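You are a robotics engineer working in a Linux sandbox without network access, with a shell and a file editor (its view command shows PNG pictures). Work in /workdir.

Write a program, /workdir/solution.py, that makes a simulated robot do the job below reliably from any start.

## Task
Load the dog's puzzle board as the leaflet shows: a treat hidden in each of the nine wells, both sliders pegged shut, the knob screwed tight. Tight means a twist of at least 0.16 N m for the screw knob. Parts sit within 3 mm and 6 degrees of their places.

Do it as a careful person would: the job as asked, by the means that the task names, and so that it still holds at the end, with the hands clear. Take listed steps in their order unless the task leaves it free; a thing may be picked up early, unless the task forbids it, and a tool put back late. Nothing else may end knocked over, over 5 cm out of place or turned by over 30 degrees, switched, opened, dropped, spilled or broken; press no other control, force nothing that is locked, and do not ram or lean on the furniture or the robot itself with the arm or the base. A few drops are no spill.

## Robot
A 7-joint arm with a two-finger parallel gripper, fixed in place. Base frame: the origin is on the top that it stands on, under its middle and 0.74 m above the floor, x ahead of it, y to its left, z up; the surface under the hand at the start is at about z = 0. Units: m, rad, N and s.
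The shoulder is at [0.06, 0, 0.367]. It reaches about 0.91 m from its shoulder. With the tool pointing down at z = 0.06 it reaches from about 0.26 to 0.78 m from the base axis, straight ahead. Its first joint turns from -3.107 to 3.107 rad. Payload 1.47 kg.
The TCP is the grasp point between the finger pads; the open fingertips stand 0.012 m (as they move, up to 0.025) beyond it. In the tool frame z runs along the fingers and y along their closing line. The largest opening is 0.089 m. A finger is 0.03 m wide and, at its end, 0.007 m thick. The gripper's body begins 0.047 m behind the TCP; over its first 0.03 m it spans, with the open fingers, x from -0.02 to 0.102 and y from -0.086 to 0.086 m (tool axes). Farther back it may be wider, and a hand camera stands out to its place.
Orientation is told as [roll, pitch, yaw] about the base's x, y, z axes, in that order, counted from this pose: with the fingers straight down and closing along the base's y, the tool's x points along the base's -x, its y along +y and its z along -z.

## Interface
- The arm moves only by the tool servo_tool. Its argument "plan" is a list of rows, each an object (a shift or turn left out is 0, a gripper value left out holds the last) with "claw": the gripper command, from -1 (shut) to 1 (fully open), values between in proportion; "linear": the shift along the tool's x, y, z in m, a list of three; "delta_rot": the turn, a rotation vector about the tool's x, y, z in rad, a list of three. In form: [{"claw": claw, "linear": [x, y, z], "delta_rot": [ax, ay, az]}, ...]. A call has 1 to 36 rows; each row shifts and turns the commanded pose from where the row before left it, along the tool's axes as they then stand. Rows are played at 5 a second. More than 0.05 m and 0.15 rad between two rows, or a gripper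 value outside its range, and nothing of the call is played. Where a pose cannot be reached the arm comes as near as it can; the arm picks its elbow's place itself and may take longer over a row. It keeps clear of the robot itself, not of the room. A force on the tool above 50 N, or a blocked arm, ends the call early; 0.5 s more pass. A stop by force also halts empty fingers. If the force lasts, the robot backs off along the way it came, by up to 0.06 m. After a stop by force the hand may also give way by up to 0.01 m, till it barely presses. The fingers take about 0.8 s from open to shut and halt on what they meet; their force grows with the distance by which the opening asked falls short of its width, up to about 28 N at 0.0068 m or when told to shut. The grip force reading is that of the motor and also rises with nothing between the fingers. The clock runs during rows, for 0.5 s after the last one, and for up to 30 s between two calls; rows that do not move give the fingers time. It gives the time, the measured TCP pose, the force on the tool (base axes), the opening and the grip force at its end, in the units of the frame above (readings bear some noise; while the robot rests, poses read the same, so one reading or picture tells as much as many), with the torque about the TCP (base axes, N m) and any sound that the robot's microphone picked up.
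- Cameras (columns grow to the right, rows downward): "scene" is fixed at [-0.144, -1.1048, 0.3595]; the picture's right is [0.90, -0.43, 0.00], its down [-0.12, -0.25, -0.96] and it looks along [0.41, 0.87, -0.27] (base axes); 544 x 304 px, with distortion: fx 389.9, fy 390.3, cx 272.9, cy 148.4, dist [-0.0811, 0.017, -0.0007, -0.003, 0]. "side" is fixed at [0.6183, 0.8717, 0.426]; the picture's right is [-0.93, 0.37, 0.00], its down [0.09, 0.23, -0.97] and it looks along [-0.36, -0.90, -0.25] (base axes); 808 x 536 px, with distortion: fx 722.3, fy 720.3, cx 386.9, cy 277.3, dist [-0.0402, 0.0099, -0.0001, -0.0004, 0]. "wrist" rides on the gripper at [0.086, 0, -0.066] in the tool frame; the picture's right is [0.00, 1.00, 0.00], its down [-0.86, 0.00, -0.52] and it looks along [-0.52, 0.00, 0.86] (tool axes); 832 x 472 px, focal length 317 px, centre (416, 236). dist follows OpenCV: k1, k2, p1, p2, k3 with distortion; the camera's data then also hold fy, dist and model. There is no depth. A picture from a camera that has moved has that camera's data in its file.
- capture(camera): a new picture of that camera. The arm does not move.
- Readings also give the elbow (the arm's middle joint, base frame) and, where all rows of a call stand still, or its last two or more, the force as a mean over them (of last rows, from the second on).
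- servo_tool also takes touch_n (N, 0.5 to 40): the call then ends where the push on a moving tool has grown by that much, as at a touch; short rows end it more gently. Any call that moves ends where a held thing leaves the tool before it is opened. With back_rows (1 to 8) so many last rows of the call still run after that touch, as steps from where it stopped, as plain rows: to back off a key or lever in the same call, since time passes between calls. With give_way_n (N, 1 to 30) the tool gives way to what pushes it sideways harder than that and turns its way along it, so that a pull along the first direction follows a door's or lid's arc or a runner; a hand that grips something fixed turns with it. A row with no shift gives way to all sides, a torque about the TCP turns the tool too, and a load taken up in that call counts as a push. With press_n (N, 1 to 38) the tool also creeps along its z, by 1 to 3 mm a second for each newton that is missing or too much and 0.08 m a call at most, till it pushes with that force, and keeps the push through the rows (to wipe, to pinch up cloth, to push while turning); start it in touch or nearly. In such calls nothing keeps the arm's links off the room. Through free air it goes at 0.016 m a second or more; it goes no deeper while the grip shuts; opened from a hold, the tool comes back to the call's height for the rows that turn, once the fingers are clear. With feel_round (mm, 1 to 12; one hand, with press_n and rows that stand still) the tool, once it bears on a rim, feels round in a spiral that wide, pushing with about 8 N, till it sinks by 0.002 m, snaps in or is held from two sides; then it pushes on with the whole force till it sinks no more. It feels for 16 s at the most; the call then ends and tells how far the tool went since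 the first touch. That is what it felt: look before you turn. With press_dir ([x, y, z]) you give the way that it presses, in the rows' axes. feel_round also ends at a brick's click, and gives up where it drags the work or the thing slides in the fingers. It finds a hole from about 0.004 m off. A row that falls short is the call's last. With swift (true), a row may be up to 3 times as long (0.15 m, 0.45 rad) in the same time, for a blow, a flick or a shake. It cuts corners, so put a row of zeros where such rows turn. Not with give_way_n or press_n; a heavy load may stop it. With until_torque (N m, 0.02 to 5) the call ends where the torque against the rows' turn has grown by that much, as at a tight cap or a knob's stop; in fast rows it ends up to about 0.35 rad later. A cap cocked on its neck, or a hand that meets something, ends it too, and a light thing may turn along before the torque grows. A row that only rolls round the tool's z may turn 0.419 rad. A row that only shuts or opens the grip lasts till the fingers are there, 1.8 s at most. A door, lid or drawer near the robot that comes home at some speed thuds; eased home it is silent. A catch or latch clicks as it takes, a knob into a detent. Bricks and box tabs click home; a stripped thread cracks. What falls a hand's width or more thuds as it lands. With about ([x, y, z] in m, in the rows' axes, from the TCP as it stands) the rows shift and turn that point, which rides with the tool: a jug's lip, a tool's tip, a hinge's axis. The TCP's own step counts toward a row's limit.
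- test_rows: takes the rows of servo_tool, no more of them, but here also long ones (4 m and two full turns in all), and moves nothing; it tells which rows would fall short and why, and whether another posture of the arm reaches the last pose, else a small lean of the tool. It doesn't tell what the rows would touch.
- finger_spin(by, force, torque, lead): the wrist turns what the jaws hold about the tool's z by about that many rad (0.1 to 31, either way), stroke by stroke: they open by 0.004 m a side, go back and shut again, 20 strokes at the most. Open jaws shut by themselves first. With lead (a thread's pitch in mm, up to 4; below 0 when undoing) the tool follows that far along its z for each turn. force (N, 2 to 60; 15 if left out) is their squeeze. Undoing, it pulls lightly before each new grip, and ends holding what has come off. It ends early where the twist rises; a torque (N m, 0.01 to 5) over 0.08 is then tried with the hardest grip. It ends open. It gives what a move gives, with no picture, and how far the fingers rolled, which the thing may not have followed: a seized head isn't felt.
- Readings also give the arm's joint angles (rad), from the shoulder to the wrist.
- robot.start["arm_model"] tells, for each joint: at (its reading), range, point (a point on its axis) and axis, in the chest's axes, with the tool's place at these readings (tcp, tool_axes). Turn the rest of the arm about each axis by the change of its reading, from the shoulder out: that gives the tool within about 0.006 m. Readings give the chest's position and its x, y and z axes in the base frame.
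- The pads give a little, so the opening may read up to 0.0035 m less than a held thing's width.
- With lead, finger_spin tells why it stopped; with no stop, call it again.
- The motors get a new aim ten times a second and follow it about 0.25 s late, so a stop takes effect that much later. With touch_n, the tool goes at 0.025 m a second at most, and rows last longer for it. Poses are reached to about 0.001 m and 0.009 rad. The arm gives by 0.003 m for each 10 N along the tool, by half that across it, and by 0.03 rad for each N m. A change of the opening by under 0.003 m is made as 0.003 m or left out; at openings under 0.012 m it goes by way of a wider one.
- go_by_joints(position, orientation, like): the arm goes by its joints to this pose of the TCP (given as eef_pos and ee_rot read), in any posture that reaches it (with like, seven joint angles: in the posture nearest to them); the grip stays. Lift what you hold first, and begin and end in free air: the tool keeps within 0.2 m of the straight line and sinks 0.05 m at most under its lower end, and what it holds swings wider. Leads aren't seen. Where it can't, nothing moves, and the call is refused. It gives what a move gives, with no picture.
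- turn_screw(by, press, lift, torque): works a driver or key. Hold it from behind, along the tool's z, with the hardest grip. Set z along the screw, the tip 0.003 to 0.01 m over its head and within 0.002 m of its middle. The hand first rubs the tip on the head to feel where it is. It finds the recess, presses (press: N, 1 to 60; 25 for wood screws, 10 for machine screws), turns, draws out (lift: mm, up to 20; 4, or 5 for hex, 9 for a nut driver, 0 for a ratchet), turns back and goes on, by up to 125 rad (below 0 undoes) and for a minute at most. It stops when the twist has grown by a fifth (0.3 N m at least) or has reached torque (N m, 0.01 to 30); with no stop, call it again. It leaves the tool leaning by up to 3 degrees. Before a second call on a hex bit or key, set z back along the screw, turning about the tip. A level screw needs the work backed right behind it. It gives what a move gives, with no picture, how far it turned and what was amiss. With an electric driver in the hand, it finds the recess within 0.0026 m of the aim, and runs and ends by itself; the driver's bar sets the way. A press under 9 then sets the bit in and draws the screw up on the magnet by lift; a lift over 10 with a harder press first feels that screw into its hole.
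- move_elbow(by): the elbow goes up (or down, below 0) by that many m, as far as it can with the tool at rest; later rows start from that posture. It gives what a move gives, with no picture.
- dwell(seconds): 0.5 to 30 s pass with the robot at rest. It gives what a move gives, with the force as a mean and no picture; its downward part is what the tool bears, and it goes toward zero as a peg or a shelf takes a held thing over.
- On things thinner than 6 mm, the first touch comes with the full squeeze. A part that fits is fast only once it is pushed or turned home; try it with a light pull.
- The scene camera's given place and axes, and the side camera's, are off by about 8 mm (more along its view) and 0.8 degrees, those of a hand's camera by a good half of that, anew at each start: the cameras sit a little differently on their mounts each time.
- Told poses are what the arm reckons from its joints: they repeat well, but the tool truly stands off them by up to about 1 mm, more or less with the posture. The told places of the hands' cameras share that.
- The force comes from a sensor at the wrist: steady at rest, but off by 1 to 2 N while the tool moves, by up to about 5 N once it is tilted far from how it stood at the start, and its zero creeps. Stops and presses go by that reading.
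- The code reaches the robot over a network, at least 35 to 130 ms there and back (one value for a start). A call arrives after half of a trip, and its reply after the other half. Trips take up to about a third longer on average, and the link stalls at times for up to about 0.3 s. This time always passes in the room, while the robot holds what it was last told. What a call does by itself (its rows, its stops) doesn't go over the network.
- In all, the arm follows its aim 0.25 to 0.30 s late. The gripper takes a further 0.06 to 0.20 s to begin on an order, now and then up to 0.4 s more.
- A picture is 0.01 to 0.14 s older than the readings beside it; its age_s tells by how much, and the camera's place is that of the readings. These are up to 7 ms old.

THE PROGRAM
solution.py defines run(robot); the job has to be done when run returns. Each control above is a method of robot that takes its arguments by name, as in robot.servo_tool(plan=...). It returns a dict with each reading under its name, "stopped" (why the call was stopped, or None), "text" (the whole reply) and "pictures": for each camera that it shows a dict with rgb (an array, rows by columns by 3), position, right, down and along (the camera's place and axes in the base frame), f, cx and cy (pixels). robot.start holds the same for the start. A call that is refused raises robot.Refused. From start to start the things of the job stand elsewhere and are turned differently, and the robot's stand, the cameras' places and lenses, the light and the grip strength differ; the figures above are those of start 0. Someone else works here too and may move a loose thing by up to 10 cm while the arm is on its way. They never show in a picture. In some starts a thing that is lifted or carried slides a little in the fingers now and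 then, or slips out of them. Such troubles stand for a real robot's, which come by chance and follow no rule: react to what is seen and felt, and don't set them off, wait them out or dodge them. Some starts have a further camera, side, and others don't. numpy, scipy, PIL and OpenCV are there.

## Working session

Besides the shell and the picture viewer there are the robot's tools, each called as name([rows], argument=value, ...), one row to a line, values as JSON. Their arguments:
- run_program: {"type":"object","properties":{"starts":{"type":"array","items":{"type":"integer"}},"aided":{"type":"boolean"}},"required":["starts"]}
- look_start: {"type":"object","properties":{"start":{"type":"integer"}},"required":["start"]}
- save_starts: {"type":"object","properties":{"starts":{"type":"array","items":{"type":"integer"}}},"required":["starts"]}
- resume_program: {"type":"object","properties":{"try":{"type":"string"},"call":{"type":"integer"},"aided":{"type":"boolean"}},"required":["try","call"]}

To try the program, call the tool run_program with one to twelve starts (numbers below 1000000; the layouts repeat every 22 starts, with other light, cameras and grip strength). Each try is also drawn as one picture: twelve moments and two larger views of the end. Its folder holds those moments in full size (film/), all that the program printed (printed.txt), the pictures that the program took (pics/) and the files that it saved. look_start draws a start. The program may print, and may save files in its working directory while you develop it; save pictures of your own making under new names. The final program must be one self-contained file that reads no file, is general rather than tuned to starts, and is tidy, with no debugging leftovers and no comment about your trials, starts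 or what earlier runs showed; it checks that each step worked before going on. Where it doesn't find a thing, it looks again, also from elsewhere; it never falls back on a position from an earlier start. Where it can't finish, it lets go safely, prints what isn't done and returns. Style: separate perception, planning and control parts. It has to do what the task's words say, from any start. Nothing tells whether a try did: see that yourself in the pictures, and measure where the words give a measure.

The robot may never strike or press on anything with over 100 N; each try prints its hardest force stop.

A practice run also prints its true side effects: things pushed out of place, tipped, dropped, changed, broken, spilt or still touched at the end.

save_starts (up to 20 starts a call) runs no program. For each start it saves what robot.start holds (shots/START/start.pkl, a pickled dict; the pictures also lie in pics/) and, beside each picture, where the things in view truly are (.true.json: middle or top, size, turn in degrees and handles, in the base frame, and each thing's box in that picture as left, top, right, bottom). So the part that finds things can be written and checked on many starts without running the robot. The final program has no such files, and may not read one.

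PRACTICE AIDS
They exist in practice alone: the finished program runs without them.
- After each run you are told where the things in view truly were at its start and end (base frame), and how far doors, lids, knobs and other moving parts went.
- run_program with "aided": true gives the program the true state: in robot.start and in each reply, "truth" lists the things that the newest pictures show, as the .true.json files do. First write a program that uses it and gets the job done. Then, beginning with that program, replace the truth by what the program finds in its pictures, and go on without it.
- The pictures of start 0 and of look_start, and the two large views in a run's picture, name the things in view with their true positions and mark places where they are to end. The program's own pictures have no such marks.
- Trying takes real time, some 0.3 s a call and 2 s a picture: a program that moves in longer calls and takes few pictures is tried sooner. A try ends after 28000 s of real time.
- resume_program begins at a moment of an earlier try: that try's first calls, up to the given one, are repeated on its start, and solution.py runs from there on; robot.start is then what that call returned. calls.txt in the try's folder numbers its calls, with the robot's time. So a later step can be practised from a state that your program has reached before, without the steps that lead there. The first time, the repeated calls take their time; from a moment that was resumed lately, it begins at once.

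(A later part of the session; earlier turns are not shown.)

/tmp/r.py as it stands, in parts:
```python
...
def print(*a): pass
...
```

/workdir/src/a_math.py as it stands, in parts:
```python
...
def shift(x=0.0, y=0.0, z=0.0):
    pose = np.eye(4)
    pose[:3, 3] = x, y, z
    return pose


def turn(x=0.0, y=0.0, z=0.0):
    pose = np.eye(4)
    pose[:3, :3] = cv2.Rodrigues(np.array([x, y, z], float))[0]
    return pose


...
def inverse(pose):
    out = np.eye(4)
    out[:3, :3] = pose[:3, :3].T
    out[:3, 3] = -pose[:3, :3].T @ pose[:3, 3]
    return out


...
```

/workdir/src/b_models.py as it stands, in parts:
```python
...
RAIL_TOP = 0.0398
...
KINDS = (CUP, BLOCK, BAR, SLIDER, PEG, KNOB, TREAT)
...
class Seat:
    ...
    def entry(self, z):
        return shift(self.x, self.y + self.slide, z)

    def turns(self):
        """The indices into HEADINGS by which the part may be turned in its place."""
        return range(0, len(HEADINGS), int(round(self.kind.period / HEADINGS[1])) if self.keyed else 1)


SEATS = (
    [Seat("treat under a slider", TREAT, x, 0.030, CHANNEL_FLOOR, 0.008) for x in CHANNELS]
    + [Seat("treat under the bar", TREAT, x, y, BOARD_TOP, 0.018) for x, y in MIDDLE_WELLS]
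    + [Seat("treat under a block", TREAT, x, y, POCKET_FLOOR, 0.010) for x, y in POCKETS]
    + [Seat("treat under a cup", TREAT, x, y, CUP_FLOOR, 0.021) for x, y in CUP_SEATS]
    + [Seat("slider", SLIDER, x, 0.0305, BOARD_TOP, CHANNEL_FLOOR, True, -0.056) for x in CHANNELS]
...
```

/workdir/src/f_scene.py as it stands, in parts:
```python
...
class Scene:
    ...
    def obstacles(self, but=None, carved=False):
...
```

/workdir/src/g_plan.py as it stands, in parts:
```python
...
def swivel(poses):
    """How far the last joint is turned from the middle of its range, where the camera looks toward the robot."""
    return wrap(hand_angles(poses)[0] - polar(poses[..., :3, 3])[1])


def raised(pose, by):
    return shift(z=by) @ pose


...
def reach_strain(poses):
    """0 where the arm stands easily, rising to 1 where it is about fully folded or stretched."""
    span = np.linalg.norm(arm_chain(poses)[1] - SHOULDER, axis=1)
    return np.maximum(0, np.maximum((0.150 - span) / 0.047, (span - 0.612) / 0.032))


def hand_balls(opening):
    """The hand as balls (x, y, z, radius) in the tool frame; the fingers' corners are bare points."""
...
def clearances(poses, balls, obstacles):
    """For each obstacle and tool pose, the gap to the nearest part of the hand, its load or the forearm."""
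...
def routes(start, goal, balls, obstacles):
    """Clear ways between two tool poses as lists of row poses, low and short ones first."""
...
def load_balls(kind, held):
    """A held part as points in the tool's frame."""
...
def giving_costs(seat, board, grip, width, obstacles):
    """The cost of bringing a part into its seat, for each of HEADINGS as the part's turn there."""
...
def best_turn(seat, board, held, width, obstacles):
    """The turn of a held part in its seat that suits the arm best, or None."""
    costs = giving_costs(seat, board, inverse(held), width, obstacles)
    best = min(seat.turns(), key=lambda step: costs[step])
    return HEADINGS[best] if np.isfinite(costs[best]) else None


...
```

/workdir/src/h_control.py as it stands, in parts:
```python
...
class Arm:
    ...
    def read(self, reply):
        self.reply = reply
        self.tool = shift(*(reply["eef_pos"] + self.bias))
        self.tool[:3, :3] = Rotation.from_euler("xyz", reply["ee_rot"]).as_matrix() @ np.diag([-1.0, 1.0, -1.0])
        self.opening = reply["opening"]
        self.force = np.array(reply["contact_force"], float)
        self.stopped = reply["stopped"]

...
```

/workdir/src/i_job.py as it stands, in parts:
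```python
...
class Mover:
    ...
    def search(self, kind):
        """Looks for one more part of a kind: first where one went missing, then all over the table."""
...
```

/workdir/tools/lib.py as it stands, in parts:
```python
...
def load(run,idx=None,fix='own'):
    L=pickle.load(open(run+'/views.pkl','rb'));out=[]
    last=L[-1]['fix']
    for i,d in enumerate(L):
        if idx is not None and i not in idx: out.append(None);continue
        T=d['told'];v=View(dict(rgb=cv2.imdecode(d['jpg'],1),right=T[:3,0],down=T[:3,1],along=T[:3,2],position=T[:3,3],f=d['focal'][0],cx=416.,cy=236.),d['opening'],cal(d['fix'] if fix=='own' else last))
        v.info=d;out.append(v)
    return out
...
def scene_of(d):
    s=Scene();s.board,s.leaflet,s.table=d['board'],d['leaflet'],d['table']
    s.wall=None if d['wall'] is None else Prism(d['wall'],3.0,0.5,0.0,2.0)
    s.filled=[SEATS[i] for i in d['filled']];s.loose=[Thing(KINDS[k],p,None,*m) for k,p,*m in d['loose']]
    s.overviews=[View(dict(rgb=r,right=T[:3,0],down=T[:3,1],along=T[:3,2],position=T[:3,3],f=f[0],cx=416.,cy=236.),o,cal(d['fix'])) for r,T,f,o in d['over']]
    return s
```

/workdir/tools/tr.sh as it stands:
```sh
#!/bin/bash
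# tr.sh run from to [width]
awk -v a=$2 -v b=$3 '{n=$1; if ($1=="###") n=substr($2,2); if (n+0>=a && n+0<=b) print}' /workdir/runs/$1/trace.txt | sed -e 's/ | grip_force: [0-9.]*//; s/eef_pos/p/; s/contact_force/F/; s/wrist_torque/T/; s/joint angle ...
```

```bash
cd /workdir && grep -h -E "thread|twist" runs/01[67]_*/log.txt | cut -c1-170; echo; for r in runs/01[67]_*; do echo $r; grep -E "fill|down" $r/log.txt | awk '/fill/{if(n>1)print buf; buf=$0; n=0; next}{buf=buf"\n"$0; n++}END{if(n>1)print buf}' | cut -c1-150 | head -30; done
```

```text
[271 p52]   thread [ 1.2 -0.7 -0.4] [-0.1  0.   0. ] stopped in row 2: the force on the tool changed by as much as was aske
[276 p52]   spun [ 0.241 -0.261  0.086] 11.345 the twist at the wrist rose to the torque asked for
[278 p52]   twist 0.015998200064853058 -0.01 [-0.01, 0.03, -0.23] stopped in row 3: the torque grew by the amount asked; the commanded pose is now the measured one
[279 p52]   thread [ 0.5  0.2 -0.5] [0. 0. 0.] stopped in row 2: the force on the tool changed by as much as was aske
[294 p53]   spun [ 0.285 -0.04   0.076] 11.153 the twist at the wrist rose to the torque asked for
[296 p53]   twist 0.013976015013578367 -0.01 [0.06, -0.01, -0.24] stopped in row 3: the torque grew by the amount asked; the commanded pose is now the measured one
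[379 p56]   thread [ 1.6 -0.1 -0.5] [-0.1  0.   0. ] stopped in row 3: the force on the tool changed by as much as was aske
[390 p57]   twist 0.30000064488012457 -0.01 [0.05, -0.05, 0.03] None
[395 p57]   twist 0.022991923690864256 -0.01 [0.02, 0.23, -0.13] stopped in row 3: the torque grew by the amount asked; the commanded pose is now the measured one
[266 p52]   thread [ 0.4  0.  -0.5] [-0.1  0.   0. ] stopped in row 3: the force on the tool changed by as much as was aske
[281 p53]   spun [ 0.264 -0.077  0.077] 11.17 the twist at the wrist rose to the torque asked for
[283 p53]   twist 0.010974281240539265 -0.02 [-0.02, -0.04, -0.12] stopped in row 3: the torque grew by the amount asked; the commanded pose is now the measured one
[269 p52]   thread [ 1.9  0.5 -0.2] [0.  0.1 0. ] stopped in row 4: the force on the tool changed by as much as was aske
[284 p53]   spun [ 0.272 -0.066  0.077] 11.153 the twist at the wrist rose to the torque asked for
[286 p53]   twist 0.006001861493363852 0.0 [0.01, 0.02, 0.0] stopped in row 3: the torque grew by the amount asked; the commanded pose is now the measured one
[279 p52]   thread [-0.5 -0.8 -5.1] [-0.1 -0.5  2.8] None
[283 p52]   thread [  1.1  -0.4 -12.4] [0. 0. 0.] stopped in row 1: the force on the tool changed by as much as was aske
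[297 p54]   twist 0.10084692890803064 -0.01 [-0.16, -0.01, 0.0] stopped in row 7: the arm was blocked (arm near the robot's body); the commanded pose is now the measured 
[302 p54]   twist 0.3017560904565701 -0.01 [-0.11, -0.05, -0.01] None

runs/016_start2

[33 p8]   down [-0.755 -0.659  0.148] False
[50 p11]   down [ 0.802  0.257 -0.105] False
[65 p14]   down [0.298 0.54  0.051] False
[81 p17]   down [-0.416  0.372  0.024] False
[96 p20]   down [ 0.075 -0.053 -0.17 ] False
[113 p23]   down [-0.185  1.437 -1.125] False
[128 p26]   down [-0.063  0.483  0.202] False
[144 p29]   down [-0.106  0.125  0.866] False
[159 p32]   down [ 0.489  0.773 -0.522] False
[175 p35]   down [-0.249  0.309 -0.196] stopped in row 8: the force on the tool changed by as much as was aske [ 0.2 -0.2  0.4]
[193 p38]   down [ 0.499 -0.103 -0.631] None [0.1 0.4 2.9]
[209 p41]   down [ 0.737 -0.319  0.37 ] stopped in row 12: the force on the tool changed by as much as was ask [ 0.  -0.5  0.2]
[225 p44]   down [ 0.309 -0.578  0.334] None [-1.2 -0.2  3.3]
[240 p47]   down [ 0.083 -0.295  0.003] stopped in row 16: the force on the tool changed by as much as was ask [-0.1 -0.3  1.8]
[255 p50]   set down [ 0.07  -0.469 -0.001] 0 lean 0.26300050207884684 -0.4474961971354767
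[269 p52]   down [-0.436  0.401  0.457] stopped in row 6: the force on the tool changed by as much as was aske [ 1.7 -0.6 -3.4]
[293 p55]   down [0.436 0.319 0.449] stopped in row 8: the force on the tool changed by as much as was aske [0.1 0.5 0.9]
[309 p58]   down [0.338 0.058 0.27 ] stopped in row 8: the force on the tool changed by as much as was aske [-0.8 -0.2  0.4]
[324 p61]   down [-0.127 -0.395  0.135] stopped in row 9: the force on the tool changed by as much as was aske [ 0.5  0.3 -0.2]
[339 p64]   down [0.947 0.133 0.303] stopped in row 9: the force on the tool changed by as much as was aske [-0.4  0.4 -0.2]
[357 p68]   down [-0.45   0.27  -0.372] None [ 0.   0.1 -0.1]
runs/016_start4

[35 p8]   down [ 0.135 -0.254 -0.708] False
[50 p11]   down [-0.237 -0.035 -0.171] False
[68 p15]   down [-0.255 -0.029 -0.764] False
[85 p18]   down [-0.038 -0.471 -0.268] False
[105 p22]   down [0.152 0.463 0.177] False
[122 p25]   down [-0.104 -0.194  0.673] False
[138 p28]   down [0.474 0.322 0.222] False
[154 p31]   down [-0.304 -0.228 -0.022] False
[176 p35]   down [ 0.461 -0.22  -0.22 ] False
[192 p38]   down [ 0.219  0.578 -0.352] stopped in row 9: the force on the tool changed by as much as was aske [ 0.  -0.1 -0.2]
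[208 p41]   down [-0.532 -0.049  0.11 ] stopped in row 9: the force on the tool changed by as much as was aske [0.  0.2 0.1]
[224 p44]   down [ 0.582 -0.005  0.042] stopped in row 12: the force on the tool changed by as much as was ask [-0.6 -0.3  0.1]
[239 p47]   down [-0.11  -0.544 14.221] stopped in row 5: the force on the tool changed by as much as was aske [-0.2 -0.1  0.1]
[240 p47]   down [ 0.09   0.456 -6.879] stopped in row 3: it sank and bears again, or is held from two sides;  [ 0.3 -0.8 -0.2]
[259 p50]   set down [0.251 0.4   0.   ] 0 lean 0.0 0.46594277419661
[277 p52]   set down [0.251 0.399 0.   ] 0 lean -0.004000017999875499 0.09492829546115314
[295 p54]   set down [0.251 0.401 0.   ] 0 lean -0.002000016000064 -0.17528580923394446
[325 p60]   set down [0.251 0.4   0.   ] 0 lean -0.001 -0.1534826238482577
[343 p62]   set down [0.25  0.401 0.   ] 0 lean 0.0020000490008697624 0.15461907773410208
[361 p64]   set down [0.25 0.4  0.  ] 0 lean 0.0019999999999999996 0.27394267484647306
[379 p66]   set down [0.251 0.4   0.   ] 0 lean 0.0030000059999740003 0.19931322671335253
runs/017_start10
[158 p31] fill ('treat under a cup', 0.064)
[164 p32]   set down [ 0.1    0.431 -0.   ] 0 lean -0.44500077707275465 0.057707989236245594
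[178 p34]   down [0.125 0.476 0.183] False
[331 p60] fill ('cup', -0.064)
[344 p62]   down [0.267 0.167 9.239] stopped in row 6: the force on the tool changed by as much as was aske [-0.3 -0.4 -0.2]
[345 p62]   down [-0.333 -0.133 -0.161] stopped in row 7: the force on the tool changed by as much as was aske [-0.1 -0.1  0.2]
runs/017_start11
[235 p45] fill ('peg', -0.126)
[259 p47]   down [-0.448  0.141 13.994] stopped in row 6: the force on the tool changed by as much as was aske [-0.1 -0.2  0.7]
[260 p47]   down [-0.548  0.141 13.594] stopped in row 3: the force on the tool changed by as much as was aske [ 0.1 -0.3 -0.2]
[261 p47]   down [ 0.952 -2.359 -2.606] stopped in row 3: it sank and bears again, or is held from two sides;  [0.1 0.8 1. ]
[363 p54] fill ('knob', 0.0)
[375 p56]   down [ 0.388 -0.298  3.175] stopped in row 5: the force on the tool changed by as much as was aske [ 0.  -0.2  0.2]
[376 p56]   down [0.488 0.002 3.075] stopped in row 3: the force on the tool changed by as much as was aske [ 0.2 -0.1  0.3]
[377 p56]   down [-0.412  1.402 -1.025] stopped in row 3: it sank and bears again, or is held from two sides;  [-1.4 -2.3  0.6]
runs/017_start13
[303 p57] fill ('block', 0.045)
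[317 p59]   down [0.35  0.009 6.679] stopped in row 5: the force on the tool changed by as much as was aske [-0.8  1.4  0. ]
[318 p59]   down [ 0.55  -0.091  6.679] stopped in row 2: the force on the tool changed by as much as was aske [-0.4  0.9  0.8]
[319 p59]   down [-0.35   1.009 -1.321] stopped in row 3: it sank and bears again, or is held from two sides;  [ 0.5 -0.2  0.1]
runs/017_start15
runs/017_start4
[169 p35] fill ('slider', -0.126)
[182 p37]   down [ 0.665 -0.944  9.877] stopped in row 4: the force on the tool changed by as much as was aske [0.1 1.  0.8]
[183 p37]   down [-0.035  0.556 -0.023] stopped in row 7: the force on the tool changed by as much as was aske [0.  0.2 0. ]
[289 p54] fill ('block', -0.045)
[303 p56]   down [-0.339 -0.19   6.606] stopped in row 6: the force on the tool changed by as much as was aske [-0.1  0.2  0.6]
[304 p56]   down [-0.439 -0.09   6.306] stopped in row 3: the force on the tool changed by as much as was aske [-0.1  0.4 -0.3]
[305 p56]   down [-2.739  1.11  -1.594] stopped in row 3: it sank and bears again, or is held from two sides;  [ 0.1 -0.7  0.5]
runs/017_start6
[189 p37] fill ('slider', 0.126)
[195 p38]   set down [ 0.16 -0.38 -0.  ] 0 lean -0.45 -0.12449395253606721
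[211 p40]   down [ 0.621 -0.395 -0.136] stopped in row 9: the force on the tool changed by as much as was aske [-0.1  0.4  1.5]
```

```bash
cd /workdir && cat tools/lib.py; cat /tmp/sub.py; tools/tr.sh 017_start10 150 166 300; tools/tr.sh 017_start6 183 190 300
```

```text
import glob,pickle,json,sys,time
for f in sorted(glob.glob('/workdir/src/*.py')): exec(compile(open(f).read(),f,'exec'))
np.set_printoptions(suppress=True,linewidth=200)
def save(name,im): cv2.imwrite(name,np.ascontiguousarray(im[:,:,::-1]))
def tile(ims,cols):
    ims=list(ims)
    while len(ims)%cols: ims.append(ims[0]*0)
    return np.vstack([np.hstack(ims[i:i+cols]) for i in range(0,len(ims),cols)])
def zoom(view,box,k,pts=(),cols=((0,255,0),(255,0,255),(0,0,255))):
    x0,y0=int(box[0]),int(box[1]);x1,y1=x0+int(round(box[2]-box[0])),y0+int(round(box[3]-box[1]))
    pad=cv2.copyMakeBorder(view.rgb,300,300,300,300,cv2.BORDER_CONSTANT)
    im=cv2.resize(pad[y0+300:y1+300,x0+300:x1+300],None,fx=k,fy=k,interpolation=cv2.INTER_CUBIC)
    for P,c in zip(pts,cols):
        for u in P: cv2.circle(im,tuple(int(round(a)) for a in np.clip((u-(x0,y0)+.5)*k-.5,-9999,9999)),1,c,-1)
    return im
def load(run,idx=None,fix='own'):
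    L=pickle.load(open(run+'/views.pkl','rb'));out=[]
    last=L[-1]['fix']
    for i,d in enumerate(L):
        if idx is not None and i not in idx: out.append(None);continue
        T=d['told'];v=View(dict(rgb=cv2.imdecode(d['jpg'],1),right=T[:3,0],down=T[:3,1],along=T[:3,2],position=T[:3,3],f=d['focal'][0],cx=416.,cy=236.),d['opening'],cal(d['fix'] if fix=='own' else last))
        v.info=d;out.append(v)
    return out
def cal(f): return None if f is None else Calibration(*f) if isinstance(f,tuple) else Calibration(f,np.ones(3))
def scene_of(d):
    s=Scene();s.board,s.leaflet,s.table=d['board'],d['leaflet'],d['table']
    s.wall=None if d['wall'] is None else Prism(d['wall'],3.0,0.5,0.0,2.0)
    s.filled=[SEATS[i] for i in d['filled']];s.loose=[Thing(KINDS[k],p,None,*m) for k,p,*m in d['loose']]
    s.overviews=[View(dict(rgb=r,right=T[:3,0],down=T[:3,1],along=T[:3,2],position=T[:3,3],f=f[0],cx=416.,cy=236.),o,cal(d['fix'])) for r,T,f,o in d['over']]
    return s
def sub(f,a,b):
    f='/workdir/src/'+f
    s=open(f).read(); assert s.count(a)==1,(f,a,s.count(a)); open(f,'w').write(s.replace(a,b))
def between(f,a,b,new):
    f='/workdir/src/'+f
    s=open(f).read(); assert s.count(a)==1,(f,a,s.count(a)); i=s.index(a); j=s.index(b,i+1) if b else len(s); open(f,'w').write(s[:i]+new+s[j:])
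150 {'plan': 4} -> p: [0.3597,-0.0333,0.1148] | r: [0.005,-0.152,3.006] | F: [-0.2,-0.2,-0.2] | T: [0.04,-0.03,0.0] | o: 0.0253 | J: [-0.274,0.035,0.161,2.719,-0.012,0.541,0.035]
151 capture {'camera': 'wrist'} -> pic 30 None
### [151 p30]    well 1.84 0.0
### [151 p30] fill ('treat under a cup',0.064)
152 test_rows {'plan': 11} -> every row is in reach
153 {'plan': 11,'claw': -0.33} -> p: [0.14,0.2495,0.0745] | r: [0.009,-0.447,-2.03] | F: [-0.6,-0.4,0.3] | T: [0.05,-0.07,0.02] | o: 0.0304 | J: [0.442,0.367,0.721,2.576,-0.314,0.768,0.351]
154 capture {'camera': 'wrist'} -> pic 31 None
### [154 p31]   take [0.129 0.221 0.004] off 4.0 7 swivel/lean -0.15 -0.45 [0.442,0.367,0.721,2.576,-0.314,0.768,0.351]
155 {'plan': 3} -> p: [0.1353,0.2353,0.049] | r: [-0.004,-0.448,-1.904] | F: [0.1,0.0,0.0] | T: [0.0,0.02,0.0] | o: 0.0304 | J: [0.503,0.44,0.649,2.602,-0.459,0.698,0.356]
156 {'plan': 5,'touch_n': 6} -> p: [0.1332,0.2298,0.0348] | r: [-0.004,-0.449,-1.896] | F: [-0.5,0.0,0.3] | T: [0.02,-0.06,0.03] | o: 0.0304 | J: [0.536,0.485,0.599,2.606,-0.517,0.658,0.391]
157 {'plan': 1,'claw': -1.0} -> p: [0.1332,0.2296,0.0347] | r: [-0.004,-0.449,-1.896] | F: [-0.3,-0.2,0.3] | T: [0.03,-0.04,0.03] | o: 0.0152 | J: [0.536,0.485,0.599,2.606,-0.518,0.658,0.391]
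### [157 p31]   gripped 0.0152 21.0 [-0.307 -0.9    0.216]
158 {'plan': 4} -> p: [0.1418,0.2481,0.0752] | r: [-0.004,-0.449,-1.896] | F: [-0.3,-0.1,-0.1] | T: [0.01,-0.03,0.02] | o: 0.0152 | J: [0.457,0.365,0.726,2.574,-0.361,0.784,0.279]
### [158 p31] Setback: no way to the place of the treat under a cup.
### [158 p31] fill ('treat under a cup',0.064)
### [158 p31] Setback: no way to the place of the treat under a cup.
### [158 p31] fill ('treat under a cup',0.064)
159 test_rows {'plan': 6} -> every row is in reach
160 {'plan': 6} -> p: [0.1016,0.4391,0.0591] | r: [0.007,-0.457,-1.669] | F: [-0.4,-0.5,0.1] | T: [0.07,-0.05,0.03] | o: 0.0152 | J: [0.916,0.833,0.63,1.838,-0.503,1.138,0.351]
161 move_elbow {'by': 0.2} -> p: [0.1013,0.4392,0.0598] | r: [0.007,-0.456,-1.669] | F: [-0.2,-0.3,0.0] | T: [0.04,-0.01,0.01] | o: 0.0152 | J: [1.367,0.7,0.12,1.862,-0.096,1.04,0.072] | out of reach,approached as far as the arm can: row 1
162 capture {'camera': 'wrist'} -> pic 32 None
### [162 p32]    held treat 1.0 [0.564 0.014 0.288] [ 0.036 -0.067 -0.137]
163 {'plan': 2} -> p: [0.1012,0.439,0.0422] | r: [-0.002,-0.452,-1.665] | F: [-0.2,-0.3,-0.2] | T: [0.02,-0.02,0.02] | o: 0.0152 | J: [1.361,0.74,0.124,1.855,-0.098,1.005,0.068]
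164 {'plan': 11,'touch_n': 3} -> p: [0.1015,0.44,0.0308] | r: [0.002,-0.445,-1.666] | F: [-0.3,-0.3,0.3] | T: [-0.01,-0.04,0.03] | o: 0.0152 | J: [1.363,0.766,0.122,1.85,-0.105,0.977,0.073] | stopped in row 9: touch
### [164 p32]   set down [ 0.1    0.431 -0.   ] 0 lean -0.44500077707275465 0.057707989236245594
165 {'plan': 1,'claw': -0.43} -> p: [0.1015,0.44,0.0307] | r: [0.0,-0.445,-1.666] | F: [-0.3,-0.1,0.1] | T: [0.02,-0.04,0.03] | o: 0.0253 | J: [1.363,0.766,0.122,1.852,-0.105,0.977,0.073]
166 {'plan': 4} -> p: [0.1032,0.4563,0.078] | r: [0.0,-0.445,-1.666] | F: [-0.1,-0.4,0.0] | T: [0.05,-0.01,0.0] | o: 0.0253 | J: [1.354,0.696,0.136,1.801,-0.098,1.098,0.068]
183 test_rows {'plan': 11} -> every row is in reach
184 {'plan': 11,'claw': -0.33} -> p: [0.1817,-0.0741,0.0849] | r: [-0.006,-0.445,2.932] | F: [-0.5,0.3,0.8] | T: [-0.08,-0.04,0.01] | o: 0.0296 | J: [0.731,-0.136,-1.274,2.993,-0.417,0.667,0.091]
185 capture {'camera': 'wrist'} -> pic 37 None
### [185 p37]   take [ 0.153 -0.07  -0.   ] off 2.0 0 swivel/lean 0.34 -0.44 [0.731,-0.136,-1.274,2.993,-0.417,0.667,0.091]
186 {'plan': 3} -> p: [0.172,-0.0739,0.0646] | r: [0.003,-0.456,2.934] | F: [0.1,0.0,0.7] | T: [-0.04,0.01,0.01] | o: 0.0296 | J: [0.785,0.164,-1.107,3.012,0.166,0.513,-0.305]
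187 {'plan': 6,'touch_n': 6} -> p: [0.162,-0.0706,0.0441] | r: [0.0,-0.448,2.934] | F: [-0.1,0.0,0.5] | T: [-0.04,0.01,0.01] | o: 0.0296 | J: [0.515,0.284,-0.731,3.014,0.457,0.407,-0.497]
188 {'plan': 1,'claw': -1.0} -> p: [0.1619,-0.0706,0.0441] | r: [0.0,-0.448,2.934] | F: [0.0,0.1,0.5] | T: [-0.05,0.02,0.02] | o: 0.016 | J: [0.515,0.286,-0.731,3.014,0.457,0.405,-0.499]
### [188 p37]   gripped 0.016 28.3 [-0.139  1.171 -0.279]
189 {'plan': 4} -> p: [0.1807,-0.0755,0.0848] | r: [-0.002,-0.448,2.934] | F: [0.2,0.5,0.2] | T: [-0.11,0.06,0.04] | o: 0.016 | J: [0.808,-0.171,-1.377,2.988,-0.49,0.688,0.138]
### [189 p37] Setback: no way to the place of the slider.
### [189 p37] fill ('slider',0.126)
### [189 p37] Setback: no way to the place of the slider.
### [189 p37] fill ('slider',0.126)
190 test_rows {'plan': 11} -> every row is in reach
```

```bash
cd /workdir && cat > /tmp/h.py <<'E'
exec(open('tools/lib.py').read())
import re
def tool_at(run,n):
    for l in open(f'runs/{run}/trace.txt'):
        if l.startswith(f'{n} '):
            p=json.loads(re.search(r'eef_pos: (\[[^]]*\])',l)[1]); r=json.loads(re.search(r'ee_rot: (\[[^]]*\])',l)[1])
            T=shift(*p);T[:3,:3]=Rotation.from_euler('xyz',r).as_matrix()@np.diag([-1.,1,-1]);return T
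for run,n in (('017_start10',158),('017_start6',189)):
    S=pickle.load(open(f'runs/{run}/states.pkl','rb'));d=S[n];s=scene_of(d)
    kind,held,op=KINDS[d['load'][0]],*d['load'][1:]
    seat=next(x for x in SEATS if x not in s.filled)
    ob=s.obstacles()
    c=giving_costs(seat,s.board,inverse(held),op,ob)
    print(run,seat.name,np.round(c,1), list(seat.turns()))
    yaw=best_turn(seat,s.board,held,op,ob)
    print(yaw)
    if yaw is None: continue
    start=tool_at(run,n)
    goal=s.board@seat.entry(0)@turn(z=yaw)@shift(z=max(seat.rim,RAIL_TOP)+0.014)@inverse(held)
    balls=np.vstack([hand_balls(op),load_balls(kind,held)])
    print(goal[:3,3],swivel(goal),swivel(start),reach_strain(np.array([start,goal])),np.sort(clearances(np.array([start,goal]),balls,ob).min(1))[:5])
    print(len(list(routes(start,goal,balls,ob))))
    for h in (0,0.02,0.05,0.1,0.2,0.3):
        a=raised(start,h); g=clearances(a[None],balls,ob)[:,0]; b=raised(goal,h); g2=clearances(b[None],balls,ob)[:,0]
        print(h,reach_strain(np.array([a,b])).round(2),g.argmin(),g.min().round(4),g2.argmin(),g2.min().round(4))
E
python3 /tmp/h.py
```

```text
017_start10 treat under a cup [inf 2.5 1.8 2.1 2.3 2.5 2.4 2.4 inf inf inf inf inf 2.3 2.4 2.5 2.4 2.3 2.  1.7 1.3 1.  0.9 inf] [0, 1, 2, 3, 4, 5, 6, 7, 8, 9, 10, 11, 12, 13, 14, 15, 16, 17, 18, 19, 20, 21, 22, 23]
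5.759586531581287
[ 0.37423569 -0.10115165  0.08488934] -0.08429579188811465 -0.008457743611582025 [0. 0.] [0.00930648 0.01563646 0.0168     0.02484638 0.04406467]
0
0 [0. 0.] 1 0.0093 10 0.0156
0.02 [0. 0.] 1 0.0063 10 0.0256
0.05 [0. 0.] 1 0.0107 10 0.0405
0.1 [0. 0.] 1 0.0463 10 0.0653
0.2 [0. 0.] 1 0.1455 10 0.115
0.3 [0. 0.] 3 0.1818 10 0.172
017_start6 slider [inf inf inf inf inf 6.1 5.8 5.  3.9 2.8 2.  1.6 1.9 2.6 3.6 4.7 5.6 5.2 6.  inf inf inf inf inf] [0, 6, 12, 18]
3.141592653589793
[0.23577773 0.03489035 0.09801678] 0.10927029725622761 0.3505126063553936 [0. 0.] [0.0168     0.01780449 0.01780449 0.01878347 0.04021244]
0
0 [0. 0.] 1 0.0188 4 0.0168
0.02 [0. 0.] 1 0.0097 8 0.0357
0.05 [0. 0.] 1 0.0097 8 0.0649
0.1 [0. 0.] 1 0.0426 3 0.0833
0.2 [0. 0.] 3 0.048 3 0.0833
0.3 [0. 0.] 3 0.0628 3 0.0991
```

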